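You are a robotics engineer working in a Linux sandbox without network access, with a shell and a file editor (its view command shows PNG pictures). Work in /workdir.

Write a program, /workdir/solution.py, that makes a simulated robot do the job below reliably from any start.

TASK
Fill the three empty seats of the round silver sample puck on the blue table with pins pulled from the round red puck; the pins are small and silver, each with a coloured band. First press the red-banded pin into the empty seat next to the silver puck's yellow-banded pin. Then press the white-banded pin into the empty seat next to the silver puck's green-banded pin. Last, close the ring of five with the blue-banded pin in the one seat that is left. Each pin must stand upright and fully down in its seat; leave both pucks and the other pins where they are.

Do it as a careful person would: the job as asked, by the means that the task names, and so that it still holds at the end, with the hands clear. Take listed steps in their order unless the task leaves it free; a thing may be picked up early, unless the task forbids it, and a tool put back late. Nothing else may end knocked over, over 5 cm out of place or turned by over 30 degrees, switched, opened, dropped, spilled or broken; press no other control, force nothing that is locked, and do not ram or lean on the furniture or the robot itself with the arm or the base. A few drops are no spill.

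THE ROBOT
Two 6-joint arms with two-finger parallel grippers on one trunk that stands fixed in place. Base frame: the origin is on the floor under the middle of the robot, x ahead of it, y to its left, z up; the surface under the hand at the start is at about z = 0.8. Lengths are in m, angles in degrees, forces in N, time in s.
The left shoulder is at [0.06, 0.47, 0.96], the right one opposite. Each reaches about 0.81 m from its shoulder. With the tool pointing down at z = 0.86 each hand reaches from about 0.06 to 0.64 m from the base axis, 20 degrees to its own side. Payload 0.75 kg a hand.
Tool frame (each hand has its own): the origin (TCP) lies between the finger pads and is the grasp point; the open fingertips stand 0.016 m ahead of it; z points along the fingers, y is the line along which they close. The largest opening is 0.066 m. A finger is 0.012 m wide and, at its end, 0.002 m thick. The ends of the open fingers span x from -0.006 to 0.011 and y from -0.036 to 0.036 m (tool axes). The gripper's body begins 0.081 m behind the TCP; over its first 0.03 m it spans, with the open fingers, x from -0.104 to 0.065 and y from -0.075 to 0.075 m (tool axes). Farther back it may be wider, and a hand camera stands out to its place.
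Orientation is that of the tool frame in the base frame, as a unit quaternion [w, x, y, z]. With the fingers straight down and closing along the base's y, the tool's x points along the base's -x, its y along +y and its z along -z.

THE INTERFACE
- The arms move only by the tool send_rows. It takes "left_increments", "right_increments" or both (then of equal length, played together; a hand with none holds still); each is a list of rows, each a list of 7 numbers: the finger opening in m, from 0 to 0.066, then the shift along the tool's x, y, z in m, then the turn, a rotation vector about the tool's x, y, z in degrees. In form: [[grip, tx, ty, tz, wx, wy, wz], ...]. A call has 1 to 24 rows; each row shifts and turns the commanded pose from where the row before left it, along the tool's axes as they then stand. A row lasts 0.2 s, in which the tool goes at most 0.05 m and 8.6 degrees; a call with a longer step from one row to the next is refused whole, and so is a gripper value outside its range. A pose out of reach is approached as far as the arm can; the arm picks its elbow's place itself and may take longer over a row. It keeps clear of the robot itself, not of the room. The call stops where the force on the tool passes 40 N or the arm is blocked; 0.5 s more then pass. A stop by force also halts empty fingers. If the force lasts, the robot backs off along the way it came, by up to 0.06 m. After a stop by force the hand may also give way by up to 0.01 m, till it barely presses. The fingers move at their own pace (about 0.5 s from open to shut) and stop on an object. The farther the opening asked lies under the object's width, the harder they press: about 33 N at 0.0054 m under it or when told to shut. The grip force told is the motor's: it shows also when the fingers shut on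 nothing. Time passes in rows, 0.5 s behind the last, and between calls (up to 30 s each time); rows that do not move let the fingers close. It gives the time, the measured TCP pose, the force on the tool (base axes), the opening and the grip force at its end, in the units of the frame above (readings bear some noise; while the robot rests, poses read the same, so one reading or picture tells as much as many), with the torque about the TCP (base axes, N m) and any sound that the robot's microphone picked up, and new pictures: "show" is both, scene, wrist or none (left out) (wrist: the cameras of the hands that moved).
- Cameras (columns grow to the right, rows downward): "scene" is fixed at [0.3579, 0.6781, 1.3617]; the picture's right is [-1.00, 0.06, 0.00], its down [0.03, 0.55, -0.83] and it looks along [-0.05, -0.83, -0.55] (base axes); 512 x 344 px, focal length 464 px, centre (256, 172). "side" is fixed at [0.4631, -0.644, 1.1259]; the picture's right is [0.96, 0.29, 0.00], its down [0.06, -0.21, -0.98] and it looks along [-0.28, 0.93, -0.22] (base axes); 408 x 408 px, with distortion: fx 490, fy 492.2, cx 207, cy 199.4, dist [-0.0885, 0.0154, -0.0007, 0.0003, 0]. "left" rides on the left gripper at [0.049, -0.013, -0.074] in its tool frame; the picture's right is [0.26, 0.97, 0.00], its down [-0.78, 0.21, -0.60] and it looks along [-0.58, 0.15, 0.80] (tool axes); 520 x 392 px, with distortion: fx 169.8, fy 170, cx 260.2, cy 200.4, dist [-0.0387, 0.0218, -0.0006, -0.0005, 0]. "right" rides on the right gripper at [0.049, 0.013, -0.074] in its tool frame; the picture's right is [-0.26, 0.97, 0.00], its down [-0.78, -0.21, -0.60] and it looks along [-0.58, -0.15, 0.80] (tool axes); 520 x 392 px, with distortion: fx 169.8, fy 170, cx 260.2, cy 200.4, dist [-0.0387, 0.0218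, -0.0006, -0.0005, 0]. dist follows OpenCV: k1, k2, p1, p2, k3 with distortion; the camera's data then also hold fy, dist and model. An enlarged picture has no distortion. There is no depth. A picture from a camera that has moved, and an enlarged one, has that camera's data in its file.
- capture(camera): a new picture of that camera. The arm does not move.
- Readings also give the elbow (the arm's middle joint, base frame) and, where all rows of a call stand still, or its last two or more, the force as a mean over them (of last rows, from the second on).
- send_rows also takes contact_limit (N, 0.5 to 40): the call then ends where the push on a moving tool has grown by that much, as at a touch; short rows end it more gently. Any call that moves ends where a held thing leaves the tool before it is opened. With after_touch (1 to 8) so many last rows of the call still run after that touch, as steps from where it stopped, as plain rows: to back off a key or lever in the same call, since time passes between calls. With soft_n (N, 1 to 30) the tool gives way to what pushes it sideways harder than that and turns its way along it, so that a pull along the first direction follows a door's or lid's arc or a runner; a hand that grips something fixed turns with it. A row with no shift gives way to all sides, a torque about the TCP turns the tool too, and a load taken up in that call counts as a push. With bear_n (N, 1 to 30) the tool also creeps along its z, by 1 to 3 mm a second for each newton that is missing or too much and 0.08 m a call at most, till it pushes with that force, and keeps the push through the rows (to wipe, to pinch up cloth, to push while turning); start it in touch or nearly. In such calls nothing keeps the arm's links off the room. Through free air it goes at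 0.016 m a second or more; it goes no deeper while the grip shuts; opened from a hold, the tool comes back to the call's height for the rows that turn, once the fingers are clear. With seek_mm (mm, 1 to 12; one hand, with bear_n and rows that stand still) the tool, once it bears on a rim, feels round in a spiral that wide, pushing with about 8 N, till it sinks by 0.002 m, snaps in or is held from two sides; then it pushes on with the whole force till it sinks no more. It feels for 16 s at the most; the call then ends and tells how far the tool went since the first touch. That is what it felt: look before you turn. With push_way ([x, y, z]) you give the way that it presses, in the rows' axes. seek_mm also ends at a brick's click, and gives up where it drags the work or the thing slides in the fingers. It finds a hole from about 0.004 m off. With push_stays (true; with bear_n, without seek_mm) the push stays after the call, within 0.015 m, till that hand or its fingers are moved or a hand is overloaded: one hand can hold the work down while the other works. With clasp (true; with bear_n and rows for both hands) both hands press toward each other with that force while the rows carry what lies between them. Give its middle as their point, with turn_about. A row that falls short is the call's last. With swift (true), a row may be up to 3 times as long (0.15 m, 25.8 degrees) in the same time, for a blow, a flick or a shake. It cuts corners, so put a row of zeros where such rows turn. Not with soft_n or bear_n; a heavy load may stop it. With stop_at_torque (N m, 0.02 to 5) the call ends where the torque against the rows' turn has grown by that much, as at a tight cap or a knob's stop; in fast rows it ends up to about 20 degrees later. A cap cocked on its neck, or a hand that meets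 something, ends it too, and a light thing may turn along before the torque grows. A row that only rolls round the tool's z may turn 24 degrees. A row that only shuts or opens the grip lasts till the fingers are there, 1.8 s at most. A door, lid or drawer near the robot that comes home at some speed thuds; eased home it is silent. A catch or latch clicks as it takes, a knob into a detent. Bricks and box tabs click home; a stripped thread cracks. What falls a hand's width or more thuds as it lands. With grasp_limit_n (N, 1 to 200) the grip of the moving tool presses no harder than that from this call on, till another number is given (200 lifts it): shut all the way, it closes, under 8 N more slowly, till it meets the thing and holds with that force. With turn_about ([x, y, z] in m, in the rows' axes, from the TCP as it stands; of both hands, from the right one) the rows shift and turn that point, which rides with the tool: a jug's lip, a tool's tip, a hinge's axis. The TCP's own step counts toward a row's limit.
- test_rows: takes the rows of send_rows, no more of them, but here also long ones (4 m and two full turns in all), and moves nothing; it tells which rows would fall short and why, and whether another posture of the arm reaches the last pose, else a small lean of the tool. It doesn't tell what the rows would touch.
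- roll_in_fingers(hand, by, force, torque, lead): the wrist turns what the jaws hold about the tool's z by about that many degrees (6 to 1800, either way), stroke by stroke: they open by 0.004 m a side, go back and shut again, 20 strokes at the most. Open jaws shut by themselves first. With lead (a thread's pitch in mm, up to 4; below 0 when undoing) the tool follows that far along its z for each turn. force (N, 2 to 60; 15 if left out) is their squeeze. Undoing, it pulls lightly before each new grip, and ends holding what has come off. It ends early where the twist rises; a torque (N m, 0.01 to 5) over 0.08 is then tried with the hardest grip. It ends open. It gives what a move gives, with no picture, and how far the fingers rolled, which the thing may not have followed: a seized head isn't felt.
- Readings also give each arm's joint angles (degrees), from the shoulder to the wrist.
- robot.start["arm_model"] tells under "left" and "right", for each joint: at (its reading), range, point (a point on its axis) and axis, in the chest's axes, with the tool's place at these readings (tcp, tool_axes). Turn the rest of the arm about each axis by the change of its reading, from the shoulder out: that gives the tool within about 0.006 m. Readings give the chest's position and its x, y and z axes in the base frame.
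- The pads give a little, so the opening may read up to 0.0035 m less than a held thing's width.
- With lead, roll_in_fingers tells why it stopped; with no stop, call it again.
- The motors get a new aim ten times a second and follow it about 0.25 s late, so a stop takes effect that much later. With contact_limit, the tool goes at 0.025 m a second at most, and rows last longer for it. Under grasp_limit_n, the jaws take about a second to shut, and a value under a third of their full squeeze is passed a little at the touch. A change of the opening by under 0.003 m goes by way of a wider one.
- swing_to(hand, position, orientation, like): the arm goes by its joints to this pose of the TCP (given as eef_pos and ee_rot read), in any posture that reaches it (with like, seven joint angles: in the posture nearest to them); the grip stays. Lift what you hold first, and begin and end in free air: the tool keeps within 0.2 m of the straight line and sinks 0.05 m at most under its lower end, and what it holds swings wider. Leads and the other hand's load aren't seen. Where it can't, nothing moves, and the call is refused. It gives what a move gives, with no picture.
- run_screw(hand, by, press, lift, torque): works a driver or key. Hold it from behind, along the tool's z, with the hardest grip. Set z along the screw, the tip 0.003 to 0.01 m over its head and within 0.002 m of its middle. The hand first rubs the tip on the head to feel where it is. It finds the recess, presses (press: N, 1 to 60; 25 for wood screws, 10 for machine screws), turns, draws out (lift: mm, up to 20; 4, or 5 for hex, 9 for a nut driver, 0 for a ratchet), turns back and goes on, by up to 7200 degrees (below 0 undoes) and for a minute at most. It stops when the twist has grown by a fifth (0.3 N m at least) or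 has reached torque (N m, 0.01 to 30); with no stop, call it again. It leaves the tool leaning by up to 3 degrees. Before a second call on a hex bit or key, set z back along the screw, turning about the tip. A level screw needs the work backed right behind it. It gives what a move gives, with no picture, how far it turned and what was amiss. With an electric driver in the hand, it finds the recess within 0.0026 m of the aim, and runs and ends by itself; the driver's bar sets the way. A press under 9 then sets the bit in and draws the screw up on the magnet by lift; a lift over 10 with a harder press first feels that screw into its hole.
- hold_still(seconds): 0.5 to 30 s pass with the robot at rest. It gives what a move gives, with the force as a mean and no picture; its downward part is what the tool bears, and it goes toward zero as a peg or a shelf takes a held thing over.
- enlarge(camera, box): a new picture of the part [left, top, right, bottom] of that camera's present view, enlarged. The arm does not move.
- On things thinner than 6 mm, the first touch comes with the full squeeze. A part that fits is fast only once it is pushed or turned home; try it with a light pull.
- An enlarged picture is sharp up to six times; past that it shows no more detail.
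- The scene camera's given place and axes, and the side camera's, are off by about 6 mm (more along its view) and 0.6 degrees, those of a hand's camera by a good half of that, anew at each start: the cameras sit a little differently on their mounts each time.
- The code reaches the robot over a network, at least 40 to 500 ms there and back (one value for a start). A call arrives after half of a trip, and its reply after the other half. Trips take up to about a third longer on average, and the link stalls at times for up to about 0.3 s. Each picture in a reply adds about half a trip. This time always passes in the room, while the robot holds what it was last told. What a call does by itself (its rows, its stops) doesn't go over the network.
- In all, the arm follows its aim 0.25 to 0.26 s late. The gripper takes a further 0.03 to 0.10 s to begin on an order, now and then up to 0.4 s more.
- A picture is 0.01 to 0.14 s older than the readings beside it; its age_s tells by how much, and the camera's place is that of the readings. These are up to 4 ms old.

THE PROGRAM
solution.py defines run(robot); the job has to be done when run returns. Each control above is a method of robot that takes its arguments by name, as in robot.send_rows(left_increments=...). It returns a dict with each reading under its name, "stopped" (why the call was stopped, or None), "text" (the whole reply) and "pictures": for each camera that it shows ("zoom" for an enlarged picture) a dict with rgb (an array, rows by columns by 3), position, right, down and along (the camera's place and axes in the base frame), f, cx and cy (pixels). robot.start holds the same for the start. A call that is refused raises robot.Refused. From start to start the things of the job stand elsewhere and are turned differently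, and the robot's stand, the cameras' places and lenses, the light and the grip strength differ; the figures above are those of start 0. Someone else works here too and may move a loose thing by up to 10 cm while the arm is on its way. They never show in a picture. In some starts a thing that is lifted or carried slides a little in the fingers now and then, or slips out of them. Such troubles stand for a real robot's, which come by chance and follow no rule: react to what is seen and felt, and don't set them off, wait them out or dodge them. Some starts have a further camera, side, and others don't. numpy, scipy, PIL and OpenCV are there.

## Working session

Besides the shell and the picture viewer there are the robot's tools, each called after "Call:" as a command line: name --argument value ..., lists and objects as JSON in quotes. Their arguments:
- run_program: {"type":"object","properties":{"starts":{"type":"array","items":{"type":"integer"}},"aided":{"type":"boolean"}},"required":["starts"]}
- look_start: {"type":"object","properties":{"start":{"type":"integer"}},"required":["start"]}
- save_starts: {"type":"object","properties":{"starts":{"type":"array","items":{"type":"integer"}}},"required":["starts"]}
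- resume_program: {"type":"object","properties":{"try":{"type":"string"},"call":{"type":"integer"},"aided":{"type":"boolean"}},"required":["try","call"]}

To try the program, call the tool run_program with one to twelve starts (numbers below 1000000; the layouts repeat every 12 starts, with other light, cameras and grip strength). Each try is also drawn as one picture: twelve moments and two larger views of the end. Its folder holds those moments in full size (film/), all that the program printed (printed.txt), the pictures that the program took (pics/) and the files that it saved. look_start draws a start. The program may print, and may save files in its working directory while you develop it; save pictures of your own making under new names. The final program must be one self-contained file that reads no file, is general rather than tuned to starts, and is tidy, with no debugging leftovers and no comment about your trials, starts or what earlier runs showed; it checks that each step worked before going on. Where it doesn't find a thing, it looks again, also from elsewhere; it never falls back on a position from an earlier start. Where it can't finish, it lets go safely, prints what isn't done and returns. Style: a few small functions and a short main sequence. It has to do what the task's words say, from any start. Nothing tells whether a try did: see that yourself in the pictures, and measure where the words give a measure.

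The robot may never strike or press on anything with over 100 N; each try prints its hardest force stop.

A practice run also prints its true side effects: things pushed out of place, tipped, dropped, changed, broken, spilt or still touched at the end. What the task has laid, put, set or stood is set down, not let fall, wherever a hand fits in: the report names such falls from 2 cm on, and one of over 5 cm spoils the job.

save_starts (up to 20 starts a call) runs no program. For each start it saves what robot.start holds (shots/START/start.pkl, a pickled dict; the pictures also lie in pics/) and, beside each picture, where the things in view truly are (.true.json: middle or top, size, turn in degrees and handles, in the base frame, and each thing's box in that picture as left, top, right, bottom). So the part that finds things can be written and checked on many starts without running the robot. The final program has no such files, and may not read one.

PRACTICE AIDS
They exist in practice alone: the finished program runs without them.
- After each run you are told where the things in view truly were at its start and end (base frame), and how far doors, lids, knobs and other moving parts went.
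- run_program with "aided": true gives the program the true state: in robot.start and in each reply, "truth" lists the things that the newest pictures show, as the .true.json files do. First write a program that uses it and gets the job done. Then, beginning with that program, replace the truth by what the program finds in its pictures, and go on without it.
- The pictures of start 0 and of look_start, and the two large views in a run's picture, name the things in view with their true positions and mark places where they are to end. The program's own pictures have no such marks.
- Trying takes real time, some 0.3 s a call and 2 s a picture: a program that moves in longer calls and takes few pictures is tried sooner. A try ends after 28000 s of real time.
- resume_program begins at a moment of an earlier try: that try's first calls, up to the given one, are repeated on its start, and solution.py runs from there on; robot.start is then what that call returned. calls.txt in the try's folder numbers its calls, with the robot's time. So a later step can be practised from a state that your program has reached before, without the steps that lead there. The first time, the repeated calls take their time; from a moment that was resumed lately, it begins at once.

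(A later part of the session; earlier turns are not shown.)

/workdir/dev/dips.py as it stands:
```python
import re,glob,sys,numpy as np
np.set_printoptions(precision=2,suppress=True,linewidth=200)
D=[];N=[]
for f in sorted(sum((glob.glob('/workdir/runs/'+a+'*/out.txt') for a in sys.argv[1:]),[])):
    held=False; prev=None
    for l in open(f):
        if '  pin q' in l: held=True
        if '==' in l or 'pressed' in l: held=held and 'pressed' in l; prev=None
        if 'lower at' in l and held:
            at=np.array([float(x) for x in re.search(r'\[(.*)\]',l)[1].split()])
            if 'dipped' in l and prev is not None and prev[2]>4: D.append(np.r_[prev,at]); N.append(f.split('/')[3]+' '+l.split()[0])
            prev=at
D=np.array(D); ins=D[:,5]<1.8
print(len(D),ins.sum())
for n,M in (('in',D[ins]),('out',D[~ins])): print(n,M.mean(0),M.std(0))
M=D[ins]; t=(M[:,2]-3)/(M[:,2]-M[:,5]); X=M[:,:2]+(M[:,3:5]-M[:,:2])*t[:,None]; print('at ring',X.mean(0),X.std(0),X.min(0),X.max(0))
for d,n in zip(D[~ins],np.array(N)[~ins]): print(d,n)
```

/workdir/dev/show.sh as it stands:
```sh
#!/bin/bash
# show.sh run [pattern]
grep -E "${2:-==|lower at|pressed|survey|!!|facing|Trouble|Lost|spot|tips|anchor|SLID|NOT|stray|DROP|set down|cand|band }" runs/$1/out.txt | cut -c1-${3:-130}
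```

Call:
run_program --starts '[84,85,86,87,88,89,90,91,92,93,94,95]' --aided true

```text
start 84: the program ran to its end; ended at 295 s after 103 calls; force stops 0; side effects: none; picture: runs/030_start84/film.png
truly, at the start (base frame, m): red sample pin middle [0.37, -0.071, 0.831], turned -90.0 degrees; seat of the silver sample puck top [0.456, 0.213, 0.822], turned -90.0 degrees; white sample pin middle [0.35, -0.056, 0.831], turned -90.0 degrees; seat of the silver sample puck top [0.424, 0.19, 0.822], turned -90.0 degrees; blue sample pin middle [0.39, -0.056, 0.831], turned -90.0 degrees; seat of the silver sample puck top [0.432, 0.213, 0.822], turned -90.0 degrees; yellow sample pin middle [0.358, -0.033, 0.831], turned -90.0 degrees; green sample pin middle [0.382, -0.033, 0.831], turned -90.0 degrees; red sample puck middle [0.37, -0.05, 0.812], turned -90.0 degrees; green sample pin middle [0.444, 0.175, 0.831], turned -90.0 degrees; yellow sample pin middle [0.464, 0.19, 0.831], turned -90.0 degrees; silver sample puck middle [0.444, 0.196, 0.812], turned -90.0 degrees; tool head middle [0.655, -0.204, 0.825], turned 147.0 degrees
truly, at the end (base frame, m): red sample pin middle [0.457, 0.213, 0.833], turned -64.0 degrees; seat of the silver sample puck top [0.458, 0.212, 0.822], turned -91.0 degrees; white sample pin middle [0.351, -0.055, 0.831], turned -90.0 degrees; seat of the silver sample puck top [0.425, 0.189, 0.822], turned -91.0 degrees; blue sample pin middle [0.391, -0.055, 0.831], turned -90.0 degrees; seat of the silver sample puck top [0.433, 0.213, 0.822], turned -91.0 degrees; silver sample puck middle [0.445, 0.195, 0.812], turned -91.0 degrees; green sample pin middle [0.445, 0.174, 0.831], turned -91.0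 degrees; yellow sample pin middle [0.465, 0.188, 0.831], turned -91.0 degrees; x-ray lamp middle [0.614, -0.5, 0.885], turned -90.0 degrees; right shutter lamp middle [0.599, -0.576, 0.885], turned -90.0 degrees; left shutter lamp middle [0.652, -0.423, 0.885], turned -90.0 degrees; yellow cable tag middle [0.431, -0.748, 0.825], turned to 0.0 degrees (shut -70.0, open 70.0)
truly, parts that move: yellow cable tag turns from -70 (shut) to 70 (open) degrees: 0 at the start, 0 to 0 on the way, 0 at the end; x-ray start button slides from 0 (shut) to 3 (open) mm: -0 at the start, -0 to -0 on the way, -0 at the end; x-ray off button slides from 0 (shut) to 3 (open) mm: -0 at the start, -0 to -0 on the way, -0 at the end; left shutter button slides from 0 (shut) to 3 (open) mm: -0 at the start, -0 to -0 on the way, -0 at the end; table top drawer slides from 0 (shut) to 340 (open) mm: 0 at the start, 0 to 0 on the way, 0 at the end; scan button slides from 0 (shut) to 3 (open) mm: -0 at the start, -0 to -0 on the way, -0 at the end; right shutter button slides from 0 (shut) to 3 (open) mm: -0 at the start, -0 to -0 on the way, -0 at the end
Looking again: the pin is not in the fingers.
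Not done, as the red-banded pin is not found standing. Pins not seen seated: red, white, blue.

start 85: the program ran to its end; ended at 460 s after 223 calls; force stops 0; side effects: none; picture: runs/030_start85/film.png
truly, at the start (base frame, m): red sample pin middle [0.485, -0.082, 0.831], turned -90.0 degrees; seat of the silver sample puck top [0.559, 0.055, 0.822], turned -23.0 degrees; white sample pin middle [0.465, -0.067, 0.831], turned -90.0 degrees; seat of the silver sample puck top [0.568, 0.016, 0.822], turned -23.0 degrees; blue sample pin middle [0.505, -0.067, 0.831], turned -90.0 degrees; seat of the silver sample puck top [0.55, 0.032, 0.822], turned -23.0 degrees; yellow sample pin middle [0.473, -0.044, 0.831], turned -90.0 degrees; green sample pin middle [0.497, -0.044, 0.831], turned -90.0 degrees; red sample puck middle [0.485, -0.061, 0.812], turned -90.0 degrees; yellow sample pin middle [0.584, 0.053, 0.831], turned -23.0 degrees; silver sample puck middle [0.57, 0.037, 0.812], turned -23.0 degrees; green sample pin middle [0.589, 0.029, 0.831], turned -23.0 degrees
truly, at the end (base frame, m): red sample pin middle [0.558, 0.055, 0.831], turned -120.0 degrees; seat of the silver sample puck top [0.558, 0.054, 0.822], turned -23.0 degrees; white sample pin middle [0.567, 0.016, 0.831], turned -58.0 degrees; seat of the silver sample puck top [0.567, 0.015, 0.822], turned -23.0 degrees; blue sample pin middle [0.548, 0.032, 0.831], turned -40.0 degrees; seat of the silver sample puck top [0.549, 0.032, 0.822], turned -23.0 degrees; x-ray lamp middle [0.664, -0.55, 0.885], turned -90.0 degrees
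truly, parts that move: x-ray off button slides from 0 (shut) to 3 (open) mm: -0 at the start, -0 to -0 on the way, -0 at the end; left shutter button slides from 0 (shut) to 3 (open) mm: -0 at the start, -0 to -0 on the way, -0 at the end; x-ray start button slides from 0 (shut) to 3 (open) mm: -0 at the start, -0 to -0 on the way, -0 at the end; right shutter button slides from 0 (shut) to 3 (open) mm: -0 at the start, -0 to -0 on the way, -0 at the end; scan button slides from 0 (shut) to 3 (open) mm: -0 at the start, -0 to -0 on the way, -0 at the end
solution.py:525: RuntimeWarning: invalid value encountered in scalar divide
  dbg('    colour', self.name, *[np.round(c[0] / c[1], 2) for c in colours])

start 86: the program ran to its end; ended at 456 s after 221 calls; force stops 0; side effects: none; picture: runs/030_start86/film.png
truly, at the start (base frame, m): red sample pin middle [0.385, -0.163, 0.831], turned -90.0 degrees; seat of the silver sample puck top [0.401, 0.146, 0.822], turned -127.0 degrees; white sample pin middle [0.365, -0.148, 0.831], turned -90.0 degrees; seat of the silver sample puck top [0.361, 0.147, 0.822], turned -127.0 degrees; blue sample pin middle [0.405, -0.148, 0.831], turned -90.0 degrees; seat of the silver sample puck top [0.381, 0.161, 0.822], turned -127.0 degrees; yellow sample pin middle [0.373, -0.125, 0.831], turned -90.0 degrees; green sample pin middle [0.397, -0.125, 0.831], turned -90.0 degrees; red sample puck middle [0.385, -0.142, 0.812], turned -90.0 degrees; green sample pin middle [0.368, 0.123, 0.831], turned -127.0 degrees; yellow sample pin middle [0.393, 0.123, 0.831], turned -127.0 degrees; silver sample puck middle [0.381, 0.14, 0.812], turned -127.0 degrees; tool head middle [0.605, -0.254, 0.825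], turned 147.0 degrees; right shutter button middle [0.738, -0.06, 0.863], slid to -0.0 (shut 0.0, open 0.003); scan button middle [0.738, -0.15, 0.863], slid to -0.0 (shut 0.0, open 0.003); left shutter button middle [0.738, 0.03, 0.863], slid to -0.0 (shut 0.0, open 0.003)
truly, at the end (base frame, m): red sample pin middle [0.402, 0.144, 0.831], turned -96.0 degrees; seat of the silver sample puck top [0.401, 0.143, 0.822], turned -133.0 degrees; white sample pin middle [0.362, 0.148, 0.831], turned -127.0 degrees; seat of the silver sample puck top [0.362, 0.148, 0.822], turned -133.0 degrees; blue sample pin middle [0.384, 0.161, 0.831], turned -130.0 degrees; seat of the silver sample puck top [0.383, 0.16, 0.822], turned -133.0 degrees; x-ray lamp middle [0.564, -0.55, 0.885], turned -90.0 degrees; left shutter lamp middle [0.602, -0.473, 0.885], turned -90.0 degrees; right shutter lamp middle [0.549, -0.626, 0.885], turned -90.0 degrees; yellow sample pin middle [0.371, -0.125, 0.831], turned -84.0 degrees; red sample puck middle [0.385, -0.141, 0.812], turned -84.0 degrees; green sample pin middle [0.366, 0.124, 0.831], turned -133.0 degrees; silver sample puck middle [0.381, 0.139, 0.812], turned -133.0 degrees; green sample pin middle [0.396, -0.123, 0.831], turned -84.0 degrees; yellow sample pin middle [0.391, 0.121, 0.831], turned -133.0 degrees; left mirror knob middle [0.69, -0.487, 1.039], turned to 0.0 degrees (shut -150.0, open 150.0)
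truly, parts that move: right shutter button slides from 0 (shut) to 3 (open) mm: -0 at the start, -0 to -0 on the way, -0 at the end; scan button slides from 0 (shut) to 3 (open) mm: -0 at the start, -0 to -0 on the way, -0 at the end; left shutter button slides from 0 (shut) to 3 (open) mm: -0 at the start, -0 to -0 on the way, -0 at the end; x-ray off button slides from 0 (shut) to 3 (open) mm: -0 at the start, -0 to -0 on the way, -0 at the end; x-ray start button slides from 0 (shut) to 3 (open) mm: -0 at the start, -0 to -0 on the way, -0 at the end; table top drawer slides from 0 (shut) to 340 (open) mm: 0 at the start, 0 to 0 on the way, 0 at the end; left mirror knob turns from -150 (shut) to 150 (open) degrees: 0 at the start, 0 to 0 on the way, 0 at the end

start 87: the program ran to its end; ended at 319 s after 158 calls; force stops 0; side effects: none; picture: runs/030_start87/film.png
truly, at the start (base frame, m): red sample pin middle [0.385, -0.32, 0.831], turned -90.0 degrees; seat of the silver sample puck top [0.532, -0.059, 0.822], turned -94.0 degrees; white sample pin middle [0.365, -0.306, 0.831], turned -90.0 degrees; seat of the silver sample puck top [0.498, -0.08, 0.822], turned -94.0 degrees; blue sample pin middle [0.405, -0.306, 0.831], turned -90.0 degrees; seat of the silver sample puck top [0.507, -0.057, 0.822], turned -94.0 degrees; green sample pin middle [0.397, -0.282, 0.831], turned -90.0 degrees; yellow sample pin middle [0.373, -0.282, 0.831], turned -90.0 degrees; green sample pin middle [0.516, -0.096, 0.831], turned -94.0 degrees; red sample puck middle [0.385, -0.299, 0.812], turned -90.0 degrees; silver sample puck middle [0.518, -0.075, 0.812], turned -94.0 degrees; yellow sample pin middle [0.537, -0.083, 0.831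], turned -94.0 degrees; left shutter lamp middle [0.602, -0.523, 0.885], turned -90.0 degrees; x-ray lamp middle [0.563, -0.6, 0.885], turned -90.0 degrees; left mirror knob middle [0.69, -0.538, 1.039], turned to 0.0 degrees (shut -150.0, open 150.0); tool head middle [0.605, -0.304, 0.825], turned 147.0 degrees
truly, at the end (base frame, m): red sample pin middle [0.53, -0.059, 0.831], turned -98.0 degrees; seat of the silver sample puck top [0.529, -0.059, 0.822], turned -93.0 degrees; white sample pin middle [0.495, -0.081, 0.831], turned -81.0 degrees; seat of the silver sample puck top [0.496, -0.081, 0.822], turned -93.0 degrees; blue sample pin middle [0.505, -0.058, 0.831], turned -75.0 degrees; seat of the silver sample puck top [0.505, -0.057, 0.822], turned -93.0 degrees; yellow sample pin middle [0.374, -0.283, 0.831], turned -92.0 degrees; green sample pin middle [0.399, -0.283, 0.831], turned -92.0 degrees; red sample puck middle [0.386, -0.3, 0.812], turned -92.0 degrees; x-ray lamp middle [0.563, -0.6, 0.885], turned -90.0 degrees; left shutter lamp middle [0.602, -0.523, 0.885], turned -90.0 degrees; right shutter lamp middle [0.548, -0.676, 0.885], turned -90.0 degrees; left mirror knob middle [0.69, -0.538, 1.039], turned to 0.0 degrees (shut -150.0, open 150.0); tool head middle [0.605, -0.304, 0.825], turned 147.0 degrees
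truly, parts that move: left mirror knob turns from -150 (shut) to 150 (open) degrees: 0 at the start, 0 to 0 on the way, 0 at the end; right shutter button slides from 0 (shut) to 3 (open) mm: -0 at the start, -0 to -0 on the way, -0 at the end; left shutter button slides from 0 (shut) to 3 (open) mm: -0 at the start, -0 to -0 on the way, -0 at the end; scan button slides from 0 (shut) to 3 (open) mm: -0 at the start, -0 to -0 on the way, -0 at the end; x-ray off button slides from 0 (shut) to 3 (open) mm: -0 at the start, -0 to -0 on the way, -0 at the end; spray bottle trigger turns from 0 (shut) to 20 (open) degrees: -0 at the start, -0 to -0 on the way, -0 at the end; cold stream switch turns from 0 (shut) to 90 (open) degrees: 90 at the start, 90 to 90 on the way, 90 at the end

start 88: the program ran to its end; ended at 301 s after 156 calls; force stops 0; side effects: none; picture: runs/030_start88/film.png
truly, at the start (base frame, m): red sample pin middle [0.435, 0.046, 0.831], turned -90.0 degrees; seat of the silver sample puck top [0.4, 0.173, 0.822], turned 26.0 degrees; white sample pin middle [0.415, 0.061, 0.831], turned -90.0 degrees; seat of the silver sample puck top [0.435, 0.154, 0.822], turned 26.0 degrees; blue sample pin middle [0.455, 0.061, 0.831], turned -90.0 degrees; seat of the silver sample puck top [0.411, 0.151, 0.822], turned 26.0 degrees; yellow sample pin middle [0.418, 0.19, 0.831], turned 26.0 degrees; yellow sample pin middle [0.423, 0.084, 0.831], turned -90.0 degrees; green sample pin middle [0.44, 0.178, 0.831], turned 26.0 degrees; red sample puck middle [0.435, 0.067, 0.812], turned -90.0 degrees; green sample pin middle [0.447, 0.084, 0.831], turned -90.0 degrees; silver sample puck middle [0.421, 0.169, 0.812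], turned 26.0 degrees; tool head middle [0.655, -0.254, 0.825], turned 147.0 degrees; table top drawer middle [0.486, 0.425, 0.646], slid to 0.0 (shut 0.0, open 0.34); x-ray start button middle [0.788, 0.21, 0.863], slid to -0.0 (shut 0.0, open 0.003)
truly, at the end (base frame, m): red sample pin middle [0.4, 0.172, 0.831], turned -79.0 degrees; seat of the silver sample puck top [0.4, 0.171, 0.822], turned 28.0 degrees; white sample pin middle [0.436, 0.155, 0.831], turned -77.0 degrees; seat of the silver sample puck top [0.436, 0.154, 0.822], turned 28.0 degrees; blue sample pin middle [0.412, 0.15, 0.831], turned -86.0 degrees; seat of the silver sample puck top [0.411, 0.15, 0.822], turned 28.0 degrees; yellow sample pin middle [0.417, 0.189, 0.831], turned 28.0 degrees; green sample pin middle [0.439, 0.179, 0.831], turned 28.0 degrees; silver sample puck middle [0.421, 0.169, 0.812], turned 28.0 degrees; x-ray lamp middle [0.614, -0.55, 0.885], turned -90.0 degrees; left shutter lamp middle [0.652, -0.473, 0.885], turned -90.0 degrees; right shutter lamp middle [0.599, -0.626, 0.885], turned -90.0 degrees; yellow sample pin middle [0.423, 0.087, 0.831], turned -90.0 degrees; green sample pin middle [0.447, 0.087, 0.831], turned -90.0 degrees
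truly, parts that move: table top drawer slides from 0 (shut) to 340 (open) mm: 0 at the start, 0 to 0 on the way, 0 at the end; x-ray start button slides from 0 (shut) to 3 (open) mm: -0 at the start, -0 to -0 on the way, -0 at the end; x-ray off button slides from 0 (shut) to 3 (open) mm: -0 at the start, -0 to -0 on the way, -0 at the end; left shutter button slides from 0 (shut) to 3 (open) mm: -0 at the start, -0 to -0 on the way, -0 at the end; right shutter button slides from 0 (shut) to 3 (open) mm: -0 at the start, -0 to -0 on the way, -0 at the end

start 89: the program ran to its end; ended at 310 s after 152 calls; force stops 0; side effects: none; picture: runs/030_start89/film.png
truly, at the start (base frame, m): red sample pin middle [0.485, 0.033, 0.831], turned -90.0 degrees; seat of the silver sample puck top [0.483, 0.245, 0.822], turned 100.0 degrees; white sample pin middle [0.465, 0.048, 0.831], turned -90.0 degrees; seat of the silver sample puck top [0.511, 0.274, 0.822], turned 100.0 degrees; blue sample pin middle [0.505, 0.048, 0.831], turned -90.0 degrees; seat of the silver sample puck top [0.507, 0.249, 0.822], turned 100.0 degrees; right shutter lamp middle [0.649, -0.626, 0.885], turned -90.0 degrees; yellow sample pin middle [0.471, 0.267, 0.831], turned 100.0 degrees; green sample pin middle [0.489, 0.285, 0.831], turned 100.0 degrees; x-ray lamp middle [0.664, -0.55, 0.885], turned -90.0 degrees; spot lamp lead middle [0.649, -0.741, 0.883]; silver sample puck middle [0.492, 0.264, 0.812], turned 100.0 degrees; yellow sample pin middle [0.473, 0.071, 0.831], turned -90.0 degrees; green sample pin middle [0.497, 0.071, 0.831], turned -90.0 degrees; small spot lamp middle [0.698, -0.765, 0.943], turned -90.0 degrees; ring lid middle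 [0.479, -0.968, 1.005], turned -90.0 degrees
truly, at the end (base frame, m): red sample pin middle [0.485, 0.245, 0.831], turned -71.0 degrees; seat of the silver sample puck top [0.484, 0.245, 0.822], turned 100.0 degrees; white sample pin middle [0.511, 0.274, 0.831], turned -56.0 degrees; seat of the silver sample puck top [0.512, 0.274, 0.822], turned 100.0 degrees; blue sample pin middle [0.508, 0.248, 0.831], turned -72.0 degrees; seat of the silver sample puck top [0.508, 0.249, 0.822], turned 100.0 degrees; yellow sample pin middle [0.473, 0.267, 0.831], turned 100.0 degrees; green sample pin middle [0.49, 0.284, 0.831], turned 100.0 degrees; silver sample puck middle [0.493, 0.264, 0.812], turned 100.0 degrees; x-ray lamp middle [0.664, -0.55, 0.885], turned -90.0 degrees
truly, parts that move: table top drawer slides from 0 (shut) to 340 (open) mm: 0 at the start, 0 to 0 on the way, 0 at the end; x-ray start button slides from 0 (shut) to 3 (open) mm: -0 at the start, -0 to -0 on the way, -0 at the end; x-ray off button slides from 0 (shut) to 3 (open) mm: -0 at the start, -0 to -0 on the way, -0 at the end; left shutter button slides from 0 (shut) to 3 (open) mm: -0 at the start, -0 to -0 on the way, -0 at the end

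start 90: the program ran to its end; ended at 313 s after 144 calls; force stops 0; side effects: none; picture: runs/030_start90/film.png
truly, at the start (base frame, m): red sample pin middle [0.385, -0.207, 0.831], turned -90.0 degrees; seat of the silver sample puck top [0.415, -0.028, 0.822], turned 81.0 degrees; white sample pin middle [0.365, -0.192, 0.831], turned -90.0 degrees; seat of the silver sample puck top [0.451, -0.01, 0.822], turned 81.0 degrees; blue sample pin middle [0.405, -0.192, 0.831], turned -90.0 degrees; seat of the silver sample puck top [0.44, -0.032, 0.822], turned 81.0 degrees; yellow sample pin middle [0.411, -0.004, 0.831], turned 81.0 degrees; green sample pin middle [0.433, 0.008, 0.831], turned 81.0 degrees; silver sample puck middle [0.43, -0.013, 0.812], turned 81.0 degrees; yellow sample pin middle [0.373, -0.169, 0.831], turned -90.0 degrees; green sample pin middle [0.397, -0.169, 0.831], turned -90.0 degrees; red sample puck middle [0.385, -0.186, 0.812], turned -90.0 degrees; tool head middle [0.605, -0.304, 0.825], turned 147.0 degrees; left shutter lamp middle [0.602, -0.523, 0.885], turned -90.0 degrees; left mirror knob middle [0.69, -0.537, 1.039], turned to 0.0 degrees (shut -150.0, open 150.0); x-ray lamp middle [0.564, -0.6, 0.885], turned -90.0 degrees
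truly, at the end (base frame, m): red sample pin middle [0.416, -0.028, 0.831], turned -75.0 degrees; seat of the silver sample puck top [0.416, -0.028, 0.822], turned 81.0 degrees; white sample pin middle [0.452, -0.01, 0.831], turned -77.0 degrees; seat of the silver sample puck top [0.451, -0.01, 0.822], turned 81.0 degrees; blue sample pin middle [0.44, -0.032, 0.831], turned -75.0 degrees; seat of the silver sample puck top [0.44, -0.032, 0.822], turned 81.0 degrees; yellow sample pin middle [0.37, -0.169, 0.831], turned -84.0 degrees; red sample puck middle [0.384, -0.185, 0.812], turned -84.0 degrees; green sample pin middle [0.394, -0.167, 0.831], turned -84.0 degrees; x-ray lamp middle [0.564, -0.6, 0.885], turned -90.0 degrees; left shutter lamp middle [0.602, -0.523, 0.885], turned -90.0 degrees; right shutter lamp middle [0.549, -0.676, 0.885], turned -90.0 degrees; left mirror knob middle [0.69, -0.537, 1.039], turned to 0.0 degrees (shut -150.0, open 150.0); tool head middle [0.605, -0.304, 0.825], turned 147.0 degrees
truly, parts that move: left mirror knob turns from -150 (shut) to 150 (open) degrees: 0 at the start, 0 to 0 on the way, 0 at the end; left shutter button slides from 0 (shut) to 3 (open) mm: -0 at the start, -0 to -0 on the way, -0 at the end; right shutter button slides from 0 (shut) to 3 (open) mm: -0 at the start, -0 to -0 on the way, -0 at the end; x-ray off button slides from 0 (shut) to 3 (open) mm: -0 at the start, -0 to -0 on the way, -0 at the end; scan button slides from 0 (shut) to 3 (open) mm: -0 at the start, -0 to -0 on the way, -0 at the end

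start 91: the program ran to its end; ended at 446 s after 193 calls; force stops 1, the hardest at 40 N; side effects: none; picture: runs/030_start91/film.png
truly, at the start (base frame, m): red sample pin middle [0.613, -0.171, 0.831], turned -90.0 degrees; seat of the silver sample puck top [0.52, 0.098, 0.822], turned -10.0 degrees; white sample pin middle [0.593, -0.157, 0.831], turned -90.0 degrees; seat of the silver sample puck top [0.537, 0.062, 0.822], turned -10.0 degrees; blue sample pin middle [0.633, -0.157, 0.831], turned -90.0 degrees; seat of the silver sample puck top [0.515, 0.074, 0.822], turned -10.0 degrees; yellow sample pin middle [0.544, 0.101, 0.831], turned -10.0 degrees; silver sample puck middle [0.534, 0.083, 0.812], turned -10.0 degrees; green sample pin middle [0.555, 0.079, 0.831], turned -10.0 degrees; yellow sample pin middle [0.601, -0.133, 0.831], turned -90.0 degrees; red sample puck middle [0.613, -0.15, 0.812], turned -90.0 degrees; green sample pin middle [0.625, -0.133, 0.831], turned -90.0 degrees
truly, at the end (base frame, m): red sample pin middle [0.519, 0.093, 0.831], turned -96.0 degrees; seat of the silver sample puck top [0.518, 0.094, 0.822], turned -10.0 degrees; white sample pin middle [0.536, 0.058, 0.831], turned -50.0 degrees; seat of the silver sample puck top [0.536, 0.058, 0.822], turned -10.0 degrees; blue sample pin middle [0.514, 0.069, 0.831], turned -46.0 degrees; seat of the silver sample puck top [0.514, 0.07, 0.822], turned -10.0 degrees
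truly, parts that move: left shutter button slides from 0 (shut) to 3 (open) mm: -0 at the start, -0 to -0 on the way, -0 at the end; x-ray off button slides from 0 (shut) to 3 (open) mm: -0 at the start, -0 to -0 on the way, -0 at the end; right shutter button slides from 0 (shut) to 3 (open) mm: -0 at the start, -0 to -0 on the way, -0 at the end; x-ray start button slides from 0 (shut) to 3 (open) mm: -0 at the start, -0 to -0 on the way, -0 at the end; scan button slides from 0 (shut) to 3 (open) mm: -0 at the start, -0 to -0 on the way, -0 at the end; table top drawer slides from 0 (shut) to 340 (open) mm: 0 at the start, 0 to 0 on the way, 0 at the end; voltage dial turns from 0 (shut) to 270 (open) degrees: 270 at the start, 270 to 270 on the way, 270 at the end

start 92: the program ran to its end; ended at 348 s after 152 calls; force stops 0; side effects: none; picture: runs/030_start92/film.png
truly, at the start (base frame, m): red sample pin middle [0.485, -0.165, 0.831], turned -90.0 degrees; seat of the silver sample puck top [0.5, 0.045, 0.822], turned 66.0 degrees; white sample pin middle [0.465, -0.151, 0.831], turned -90.0 degrees; seat of the silver sample puck top [0.539, 0.054, 0.822], turned 66.0 degrees; blue sample pin middle [0.505, -0.151, 0.831], turned -90.0 degrees; seat of the silver sample puck top [0.523, 0.035, 0.822], turned 66.0 degrees; yellow sample pin middle [0.502, 0.07, 0.831], turned 66.0 degrees; yellow sample pin middle [0.473, -0.127, 0.831], turned -90.0 degrees; green sample pin middle [0.497, -0.127, 0.831], turned -90.0 degrees; red sample puck middle [0.485, -0.144, 0.812], turned -90.0 degrees; green sample pin middle [0.526, 0.075, 0.831], turned 66.0 degrees; silver sample puck middle [0.518, 0.056, 0.812], turned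 66.0 degrees
truly, at the end (base frame, m): red sample pin middle [0.499, 0.044, 0.831], turned -106.0 degrees; seat of the silver sample puck top [0.5, 0.044, 0.822], turned 67.0 degrees; white sample pin middle [0.539, 0.053, 0.831], turned -50.0 degrees; seat of the silver sample puck top [0.538, 0.053, 0.822], turned 67.0 degrees; blue sample pin middle [0.522, 0.035, 0.831], turned -59.0 degrees; seat of the silver sample puck top [0.522, 0.035, 0.822], turned 67.0 degrees; yellow sample pin middle [0.474, -0.126, 0.831], turned -93.0 degrees; x-ray lamp middle [0.663, -0.5, 0.885], turned -90.0 degrees; red sample puck middle [0.485, -0.144, 0.812], turned -93.0 degrees; right shutter lamp middle [0.649, -0.576, 0.885], turned -90.0 degrees; green sample pin middle [0.498, -0.128, 0.831], turned -93.0 degrees
truly, parts that move: right shutter button slides from 0 (shut) to 3 (open) mm: -0 at the start, -0 to -0 on the way, -0 at the end; scan button slides from 0 (shut) to 3 (open) mm: -0 at the start, -0 to -0 on the way, -0 at the end; left shutter button slides from 0 (shut) to 3 (open) mm: -0 at the start, -0 to -0 on the way, -0 at the end; x-ray off button slides from 0 (shut) to 3 (open) mm: -0 at the start, -0 to -0 on the way, -0 at the end

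start 93: the program ran to its end; ended at 290 s after 146 calls; force stops 0; side effects: none; picture: runs/030_start93/film.png
truly, at the start (base frame, m): red sample pin middle [0.385, -0.301, 0.831], turned -90.0 degrees; seat of the silver sample puck top [0.451, -0.194, 0.822], turned -174.0 degrees; white sample pin middle [0.365, -0.286, 0.831], turned -90.0 degrees; seat of the silver sample puck top [0.424, -0.164, 0.822], turned -174.0 degrees; blue sample pin middle [0.405, -0.286, 0.831], turned -90.0 degrees; seat of the silver sample puck top [0.449, -0.169, 0.822], turned -174.0 degrees; x-ray lamp middle [0.564, -0.55, 0.885], turned -90.0 degrees; left shutter lamp middle [0.602, -0.473, 0.885], turned -90.0 degrees; right shutter lamp middle [0.549, -0.626, 0.885], turned -90.0 degrees; yellow sample pin middle [0.373, -0.263, 0.831], turned -90.0 degrees; red sample puck middle [0.385, -0.28, 0.812], turned -90.0 degrees; green sample pin middle [0.397, -0.263, 0.831], turned -90.0 degrees; left mirror knob middle [0.69, -0.487, 1.039], turned to 0.0 degrees (shut -150.0, open 150.0); hex key middle [0.6, 0.655, 0.802], turned -10.0 degrees; yellow sample pin middle [0.429, -0.204, 0.831], turned -174.0 degrees; notebook middle [0.7, 0.49, 0.806], turned -86.0 degrees
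truly, at the end (base frame, m): red sample pin middle [0.451, -0.195, 0.831], turned -125.0 degrees; seat of the silver sample puck top [0.452, -0.194, 0.822], turned -175.0 degrees; white sample pin middle [0.427, -0.163, 0.831], turned -83.0 degrees; seat of the silver sample puck top [0.426, -0.164, 0.822], turned -175.0 degrees; blue sample pin middle [0.451, -0.17, 0.831], turned -85.0 degrees; seat of the silver sample puck top [0.45, -0.17, 0.822], turned -175.0 degrees; yellow sample pin middle [0.377, -0.265, 0.831], turned -92.0 degrees; red sample puck middle [0.389, -0.282, 0.812], turned -92.0 degrees; green sample pin middle [0.402, -0.265, 0.831], turned -92.0 degrees; x-ray lamp middle [0.564, -0.55, 0.885], turned -90.0 degrees; yellow sample pin middle [0.429, -0.204, 0.831], turned -175.0 degrees; green sample pin middle [0.413, -0.185, 0.831], turned -175.0 degrees; left shutter lamp middle [0.602, -0.473, 0.885], turned -90.0 degrees; right shutter lamp middle [0.549, -0.626, 0.885], turned -90.0 degrees; silver sample puck middle [0.434, -0.183, 0.812], turned -175.0 degrees; left mirror knob middle [0.69, -0.487, 1.039], turned to 0.0 degrees (shut -150.0, open 150.0)
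truly, parts that move: left mirror knob turns from -150 (shut) to 150 (open) degrees: 0 at the start, 0 to 0 on the way, 0 at the end; scan button slides from 0 (shut) to 3 (open) mm: -0 at the start, -0 to -0 on the way, -0 at the end; right shutter button slides from 0 (shut) to 3 (open) mm: -0 at the start, -0 to -0 on the way, -0 at the end; left shutter button slides from 0 (shut) to 3 (open) mm: -0 at the start, -0 to -0 on the way, -0 at the end

start 94: the program ran to its end; ended at 316 s after 148 calls; force stops 0; side effects: none; picture: runs/030_start94/film.png
truly, at the start (base frame, m): red sample pin middle [0.457, -0.121, 0.831], turned -90.0 degrees; seat of the silver sample puck top [0.397, 0.057, 0.822], turned 126.0 degrees; white sample pin middle [0.437, -0.106, 0.831], turned -90.0 degrees; seat of the silver sample puck top [0.409, 0.095, 0.822], turned 126.0 degrees; blue sample pin middle [0.477, -0.106, 0.831], turned -90.0 degrees; seat of the silver sample puck top [0.417, 0.071, 0.822], turned 126.0 degrees; green sample pin middle [0.385, 0.095, 0.831], turned 126.0 degrees; yellow sample pin middle [0.377, 0.072, 0.831], turned 126.0 degrees; silver sample puck middle [0.397, 0.078, 0.812], turned 126.0 degrees; yellow sample pin middle [0.445, -0.083, 0.831], turned -90.0 degrees; green sample pin middle [0.469, -0.083, 0.831], turned -90.0 degrees; red sample puck middle [0.457, -0.1, 0.812], turned -90.0 degrees; tool head middle [0.605, -0.254, 0.825], turned 147.0 degrees; x-ray off button middle [0.738, 0.12, 0.863], slid to -0.0 (shut 0.0, open 0.003); x-ray start button middle [0.738, 0.21, 0.863], slid to -0.0 (shut 0.0, open 0.003)
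truly, at the end (base frame, m): red sample pin middle [0.396, 0.055, 0.831], turned -73.0 degrees; seat of the silver sample puck top [0.396, 0.055, 0.822], turned 124.0 degrees; white sample pin middle [0.41, 0.092, 0.831], turned -47.0 degrees; seat of the silver sample puck top [0.409, 0.092, 0.822], turned 124.0 degrees; blue sample pin middle [0.416, 0.068, 0.831], turned -73.0 degrees; seat of the silver sample puck top [0.416, 0.068, 0.822], turned 124.0 degrees; x-ray lamp middle [0.564, -0.55, 0.885], turned -90.0 degrees; left shutter lamp middle [0.602, -0.473, 0.885], turned -90.0 degrees; left mirror knob middle [0.69, -0.487, 1.039], turned to 0.0 degrees (shut -150.0, open 150.0); green sample pin middle [0.385, 0.093, 0.831], turned 124.0 degrees; yellow sample pin middle [0.376, 0.07, 0.831], turned 124.0 degrees
truly, parts that move: x-ray off button slides from 0 (shut) to 3 (open) mm: -0 at the start, -0 to -0 on the way, -0 at the end; x-ray start button slides from 0 (shut) to 3 (open) mm: -0 at the start, -0 to -0 on the way, -0 at the end; left shutter button slides from 0 (shut) to 3 (open) mm: -0 at the start, -0 to -0 on the way, -0 at the end; right shutter button slides from 0 (shut) to 3 (open) mm: -0 at the start, -0 to -0 on the way, -0 at the end; scan button slides from 0 (shut) to 3 (open) mm: -0 at the start, -0 to -0 on the way, -0 at the end; left mirror knob turns from -150 (shut) to 150 (open) degrees: 0 at the start, 0 to 0 on the way, 0 at the end

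start 95: the program ran to its end; ended at 323 s after 148 calls; force stops 0; side effects: none; picture: runs/030_start95/film.png
truly, at the start (base frame, m): red sample pin middle [0.435, -0.001, 0.831], turned -90.0 degrees; seat of the silver sample puck top [0.443, 0.224, 0.822], turned 22.0 degrees; white sample pin middle [0.415, 0.013, 0.831], turned -90.0 degrees; seat of the silver sample puck top [0.477, 0.203, 0.822], turned 22.0 degrees; blue sample pin middle [0.455, 0.013, 0.831], turned -90.0 degrees; seat of the silver sample puck top [0.452, 0.201, 0.822], turned 22.0 degrees; yellow sample pin middle [0.423, 0.037, 0.831], turned -90.0 degrees; green sample pin middle [0.447, 0.037, 0.831], turned -90.0 degrees; red sample puck middle [0.435, 0.02, 0.812], turned -90.0 degrees; yellow sample pin middle [0.462, 0.24, 0.831], turned 22.0 degrees; green sample pin middle [0.482, 0.227, 0.831], turned 22.0 degrees; silver sample puck middle [0.463, 0.219, 0.812], turned 22.0 degrees; tool head middle [0.655, -0.204, 0.825], turned 147.0 degrees
truly, at the end (base frame, m): red sample pin middle [0.441, 0.221, 0.831], turned -73.0 degrees; seat of the silver sample puck top [0.441, 0.221, 0.822], turned 23.0 degrees; white sample pin middle [0.475, 0.199, 0.831], turned -70.0 degrees; seat of the silver sample puck top [0.475, 0.2, 0.822], turned 23.0 degrees; blue sample pin middle [0.45, 0.198, 0.831], turned -73.0 degrees; seat of the silver sample puck top [0.45, 0.198, 0.822], turned 23.0 degrees; yellow sample pin middle [0.459, 0.237, 0.831], turned 23.0 degrees; green sample pin middle [0.48, 0.224, 0.831], turned 23.0 degrees; silver sample puck middle [0.461, 0.216, 0.812], turned 23.0 degrees; x-ray lamp middle [0.613, -0.5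, 0.885], turned -90.0 degrees; right shutter lamp middle [0.599, -0.576, 0.885], turned -90.0 degrees; left shutter lamp middle [0.652, -0.423, 0.885], turned -90.0 degrees
truly, parts that move: yellow cable tag turns from -70 (shut) to 70 (open) degrees: 0 at the start, 0 to 0 on the way, 0 at the end; x-ray start button slides from 0 (shut) to 3 (open) mm: -0 at the start, -0 to -0 on the way, -0 at the end; table top drawer slides from 0 (shut) to 340 (open) mm: 0 at the start, 0 to 0 on the way, 0 at the end; x-ray off button slides from 0 (shut) to 3 (open) mm: -0 at the start, -0 to -0 on the way, -0 at the end; left shutter button slides from 0 (shut) to 3 (open) mm: -0 at the start, -0 to -0 on the way, -0 at the end; right shutter button slides from 0 (shut) to 3 (open) mm: -0 at the start, -0 to -0 on the way, -0 at the end; scan button slides from 0 (shut) to 3 (open) mm: -0 at the start, -0 to -0 on the way, -0 at the end
```

```bash
cd /workdir; python3 dev/judge.py 030; python3 dev/dips.py 030; dev/show.sh 030_start84 '.' 190 | grep -v "dq " | awk '$1>=26 && $1<=56' | grep -v "colour"
```

```text
030_start84 FAIL[False, np.False_, np.False_] drift 1mm/0 1mm/1 calls 104 picks 1 press 0 stray 0 anch 1 slid 1 unexp 4 notfound 0 stops 0 | minq pin 0.00 puck 0.60 Lost the pin is not in the fingers Trouble the red-banded pin is not found standing
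030_start85 OK   drift 1mm/1 1mm/0 calls 224 picks 3 press 6 stray 0 anch 6 slid 5 unexp 1 notfound 0 stops 0 | minq pin 0.45 puck 0.45
030_start86 OK   drift 1mm/6 1mm/6 calls 222 picks 4 press 6 stray 0 anch 6 slid 0 unexp 3 notfound 0 stops 0 | minq pin 0.46 puck 0.50
030_start87 OK   drift 1mm/2 2mm/1 calls 159 picks 3 press 3 stray 0 anch 3 slid 0 unexp 0 notfound 0 stops 0 | minq pin 0.38 puck 0.59
030_start88 OK   drift 3mm/0 0mm/2 calls 157 picks 3 press 3 stray 0 anch 3 slid 0 unexp 0 notfound 0 stops 0 | minq pin 0.44 puck 0.54
030_start89 OK   drift 1mm/1 1mm/0 calls 153 picks 3 press 3 stray 0 anch 3 slid 0 unexp 0 notfound 0 stops 0 | minq pin 0.42 puck 0.51
030_start90 OK   drift 1mm/6 1mm/0 calls 145 picks 3 press 3 stray 0 anch 3 slid 0 unexp 0 notfound 0 stops 0 | minq pin 0.47 puck 0.58
030_start91 OK   drift 1mm/2 4mm/0 calls 194 picks 3 press 3 stray 0 anch 3 slid 0 unexp 0 notfound 0 stops 1 | minq pin 0.41 puck 0.49
030_start92 OK   drift 0mm/3 1mm/1 calls 153 picks 3 press 3 stray 0 anch 3 slid 0 unexp 0 notfound 0 stops 0 | minq pin 0.35 puck 0.53
030_start93 OK   drift 4mm/2 1mm/1 calls 147 picks 3 press 3 stray 0 anch 3 slid 1 unexp 0 notfound 0 stops 0 | minq pin 0.41 puck 0.58
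030_start94 OK   drift 1mm/1 2mm/2 calls 149 picks 3 press 3 stray 0 anch 3 slid 0 unexp 0 notfound 0 stops 0 | minq pin 0.44 puck 0.56
030_start95 OK   drift 4mm/1 4mm/1 calls 149 picks 3 press 3 stray 0 anch 3 slid 0 unexp 0 notfound 0 stops 0 | minq pin 0.38 puck 0.50
44 30
in [ 0.85 -0.    5.64  0.12  0.01  0.36] [0.41 0.44 0.79 0.52 0.47 0.5 ]
out [ 0.67 -0.32  6.42  0.38 -0.94  2.84] [0.43 0.78 1.18 0.58 0.86 0.39]
at ring [ 0.48 -0.01] [0.33 0.39] [-0.15 -0.72] [1.4  0.69]
[ 1.29  0.36  6.    1.05 -0.11  2.66] 030_start85 71
[ 0.66 -0.45  7.97 -0.22 -0.99  3.36] 030_start85 142
[-0.03 -0.93  4.58  0.42 -1.93  3.13] 030_start85 192
[ 0.54 -0.96  5.23  1.18 -2.16  3.05] 030_start85 196
[ 0.61 -1.16  6.35  0.27 -1.99  3.04] 030_start85 200
[ 0.26 -0.97  5.89  0.04 -0.95  2.97] 030_start85 204
[ 0.47  0.97  6.62 -0.14 -0.05  2.08] 030_start86 194
[ 0.9   0.76  8.3  -0.18 -0.75  2.14] 030_start86 204
[ 0.46  0.13  5.33  0.01 -0.78  2.25] 030_start86 210
[ 0.5   0.87  8.07 -0.21  1.25  3.15] 030_start87 45
[ 1.12 -1.18  6.44  1.46 -1.55  3.04] 030_start91 56
[ 1.65 -1.14  7.89  1.09 -1.22  3.  ] 030_start91 64
[ 0.75 -0.74  6.34  0.7  -1.18  3.04] 030_start91 131
[ 0.18 -0.03  4.91 -0.21 -0.76  2.88] 030_start91 182
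 28     pin q 0.53 0.56  [ 0.03  0.07 -0.02  0.15  0.01] corner at [-1.84  0.07  3.04] lean 2.3 gap 0.009
 28   facing cost 0.0 clr 9.0 el 103 w 39 sw 0
 31     fit silver puck q 0.75 [ 1.07 -0.32 -0.19  0.22  1.8  -1.53]
 33     pin q 0.56 0.56 SLID [ 0.16  0.2  -1.06  0.97 -0.33] corner at [-1.98 -0.06  4.12] lean 2.0 gap 0.009
 33     fit silver puck q 0.75 [-0.15  0.22 -0.41  0.02  0.07 -0.03]
 33     seat 0 yellow q 0.56 [121.24  89.55  21.49] [-0.06  0.04  0.02  0.25  0.74]
 33     seat 1 None q 0.06 [120.24 116.25 121.31] [ 0.52  0.09 -0.02 -0.61  0.72]
 33     seat 2 None q 0.14 [143.89 136.89 137.05] [  0.29  -1.83   1.54  -9.17 -10.4 ]
 33     seat 3 None q 0.11 [191.5  183.44 183.67] [-1.09 -0.83 -0.02  2.75  5.76]
 33     seat 4 green q 0.64 [46.96 87.74 51.5 ] [ 0.05 -0.06  0.03  0.03  0.47]
 33   survey silver puck ['yellow', None, None, None, 'green'] rim 0.1 [445.28 201.66 821.23] lean 2.7 ok
 33   facing cost 0.0 clr 9.0 el 106 w 31 sw 0
 36     pin q 0.56 0.56  [ 0.01  0.03 -0.01  0.06  0.09] corner at [-1.99 -0.09  4.13] lean 1.9 gap 0.009
 36     fit silver puck q 0.74 [-0.69 -0.86 -0.4  -0.15  0.15 -0.04]
 36   coarse [-0.62 -0.03 36.88  0.05 -0.12  0.13]
 39     pin q 0.48 0.48  [-0.    0.02 -0.01  0.64  0.12] corner at [-2.   -0.06  4.14] lean 1.6 gap 0.009
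 39     fit silver puck q 0.71 [-0.63 -0.84 -0.26 -0.03  0.29 -0.1 ]
 39   coarse [-2.03  0.56 22.88 -0.22 -0.01  0.09]
 39   aim [-0.45  0.  ]
 39   lower at [-1.58  0.56 22.88] miss 6.44 
 41     pin q 0.50 0.50  [ 0.03 -0.01  0.01  0.43 -0.02] corner at [-2.03 -0.02  4.13] lean 1.7 gap 0.009
 41     fit silver puck q 0.70 [-0.05 -0.74 -0.07  0.04  0.03 -0.1 ]
 41   lower at [ 1.87  0.21 10.62] miss 0.31 
 43 Lost the pin is not in the fingers
 43   facing cost 0.0 clr 9.0 el 106 w 35 sw 0
 46     fit silver puck q 0.71 [-0.2   0.03  0.35  0.32  0.61  1.  ]
 47     fit silver puck q 0.71 [ 0.33  0.01 -0.23 -0.    0.01 -0.02]
 47     seat 0 yellow q 0.58 [112.23  82.55  19.79] [-0.03  0.01  0.01 -0.04  0.41]
 47     seat 1 red q 0.43 [107.8   59.55  54.83] [  1.    -1.52   1.6  -10.94  -9.39]
 47     seat 2 None q 0.13 [133.  127.  127.5] [  1.24   1.05   1.64   0.3  -18.  ]
 47     seat 3 None q 0.11 [185.38 176.94 178.78] [-1.5  -0.39 -0.06  3.2   5.96]
 47     seat 4 green q 0.63 [41.31 83.41 47.38] [ 0.07 -0.08  0.02 -0.14  0.4 ]
 47   survey silver puck ['yellow', 'red', None, None, 'green'] rim 3.3 [446.85 200.03 821.19] lean 2.6 UNEXPECTED
 47   facing cost 0.0 clr 9.0 el 105 w 35 sw 0
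 49     fit silver puck q 0.73 [ 0.52 -0.84  0.3   2.3   1.52 -0.16]
 50     fit silver puck q 0.73 [ 0.02  0.02 -0.31  0.1  -0.04 -0.05]
 50     seat 0 yellow q 0.57 [100.66  73.69  15.81] [ 0.19  0.11  0.01 -0.35 -2.34]
 50     seat 1 None q 0.34 [74.25 56.12 54.22] [  1.79  -0.78   1.63  -5.4  -14.72]
 50     seat 2 None q 0.12 [150.97 143.83 144.24] [-1.42 -0.2  -0.   -3.13 -7.19]
 50     seat 3 None q 0.10 [199.31 191.92 194.85] [-1.4   0.79 -0.03 -2.59 -6.82]
 50     seat 4 green q 0.57 [35.43 62.02 37.87] [-0.06  0.11  0.1  -1.41 -5.68]
 50   survey silver puck ['yellow', None, None, None, 'green'] rim 0.2 [445.22 200.53 819.76] lean 2.4 ok
 50   facing cost 0.0 clr 9.0 el 64 w 53 sw 0
 52     fit red puck q 0.73 [-0.11 -0.15 -0.04  0.16 -0.54 -0.33]
 53     fit red puck q 0.73 [-0.11  0.48 -0.79  0.07  0.01 -0.08]
 53     seat 0 blue q 0.57 [31.65 41.88 86.83] [-0.09  0.05  0.09 -4.26 -4.79]
 53     seat 1 green q 0.62 [41.09 84.23 46.88] [ 0.1  -0.05  0.03 -0.09 -0.03]
 53     seat 2 yellow q 0.65 [193.8  149.4   43.32] [ 0.21 -0.11  0.02  0.01 -0.33]
 53     seat 3 white q 0.58 [154.42 141.86 129.42] [ 0.14 -0.21  0.04 -0.47 -0.  ]
 53     seat 4 None q 0.10 [244.04 143.63 133.81] [ -1.17   1.27   1.6   10.43 -17.72]
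 53   survey red puck ['blue', 'green', 'yellow', 'white', None] rim 0.1 [375.12 -43.28 821.79] lean 2.8 UNEXPECTED
 53   facing cost 0.0 clr 9.0 el 65 w 52 sw 0
 55     fit red puck q 0.74 [-0.13  0.28  0.84  1.16 -0.07  0.17]
 56     fit red puck q 0.73 [-0.36  0.29 -0.84 -0.02 -0.12  0.01]
 56     seat 0 blue q 0.63 [47.34 49.16 86.47] [-0.06  0.12  0.09 -4.15 -4.6 ]
 56     seat 1 green q 0.55 [ 58.97 100.41  58.2 ] [ 0.16 -0.06  0.06 -1.76 -1.63]
 56     seat 2 yellow q 0.64 [166.52 124.67  26.3 ] [ 0.11 -0.2  -0.01  1.45  1.57]
 56     seat 3 white q 0.55 [127.03 115.03 104.84] [ 0.15 -0.3  -0.03  1.09  1.18]
 56     seat 4 None q 0.08 [254.78 133.28 119.81] [ -1.24   1.61   1.58  10.33 -18.07]
 56   survey red puck ['blue', 'green', 'yellow', 'white', None] rim 0.1 [374.57 -43.12 819.97] lean 2.7 UNEXPECTED
 56   facing cost 0.0 clr 9.0 el 65 w 52 sw 0
```

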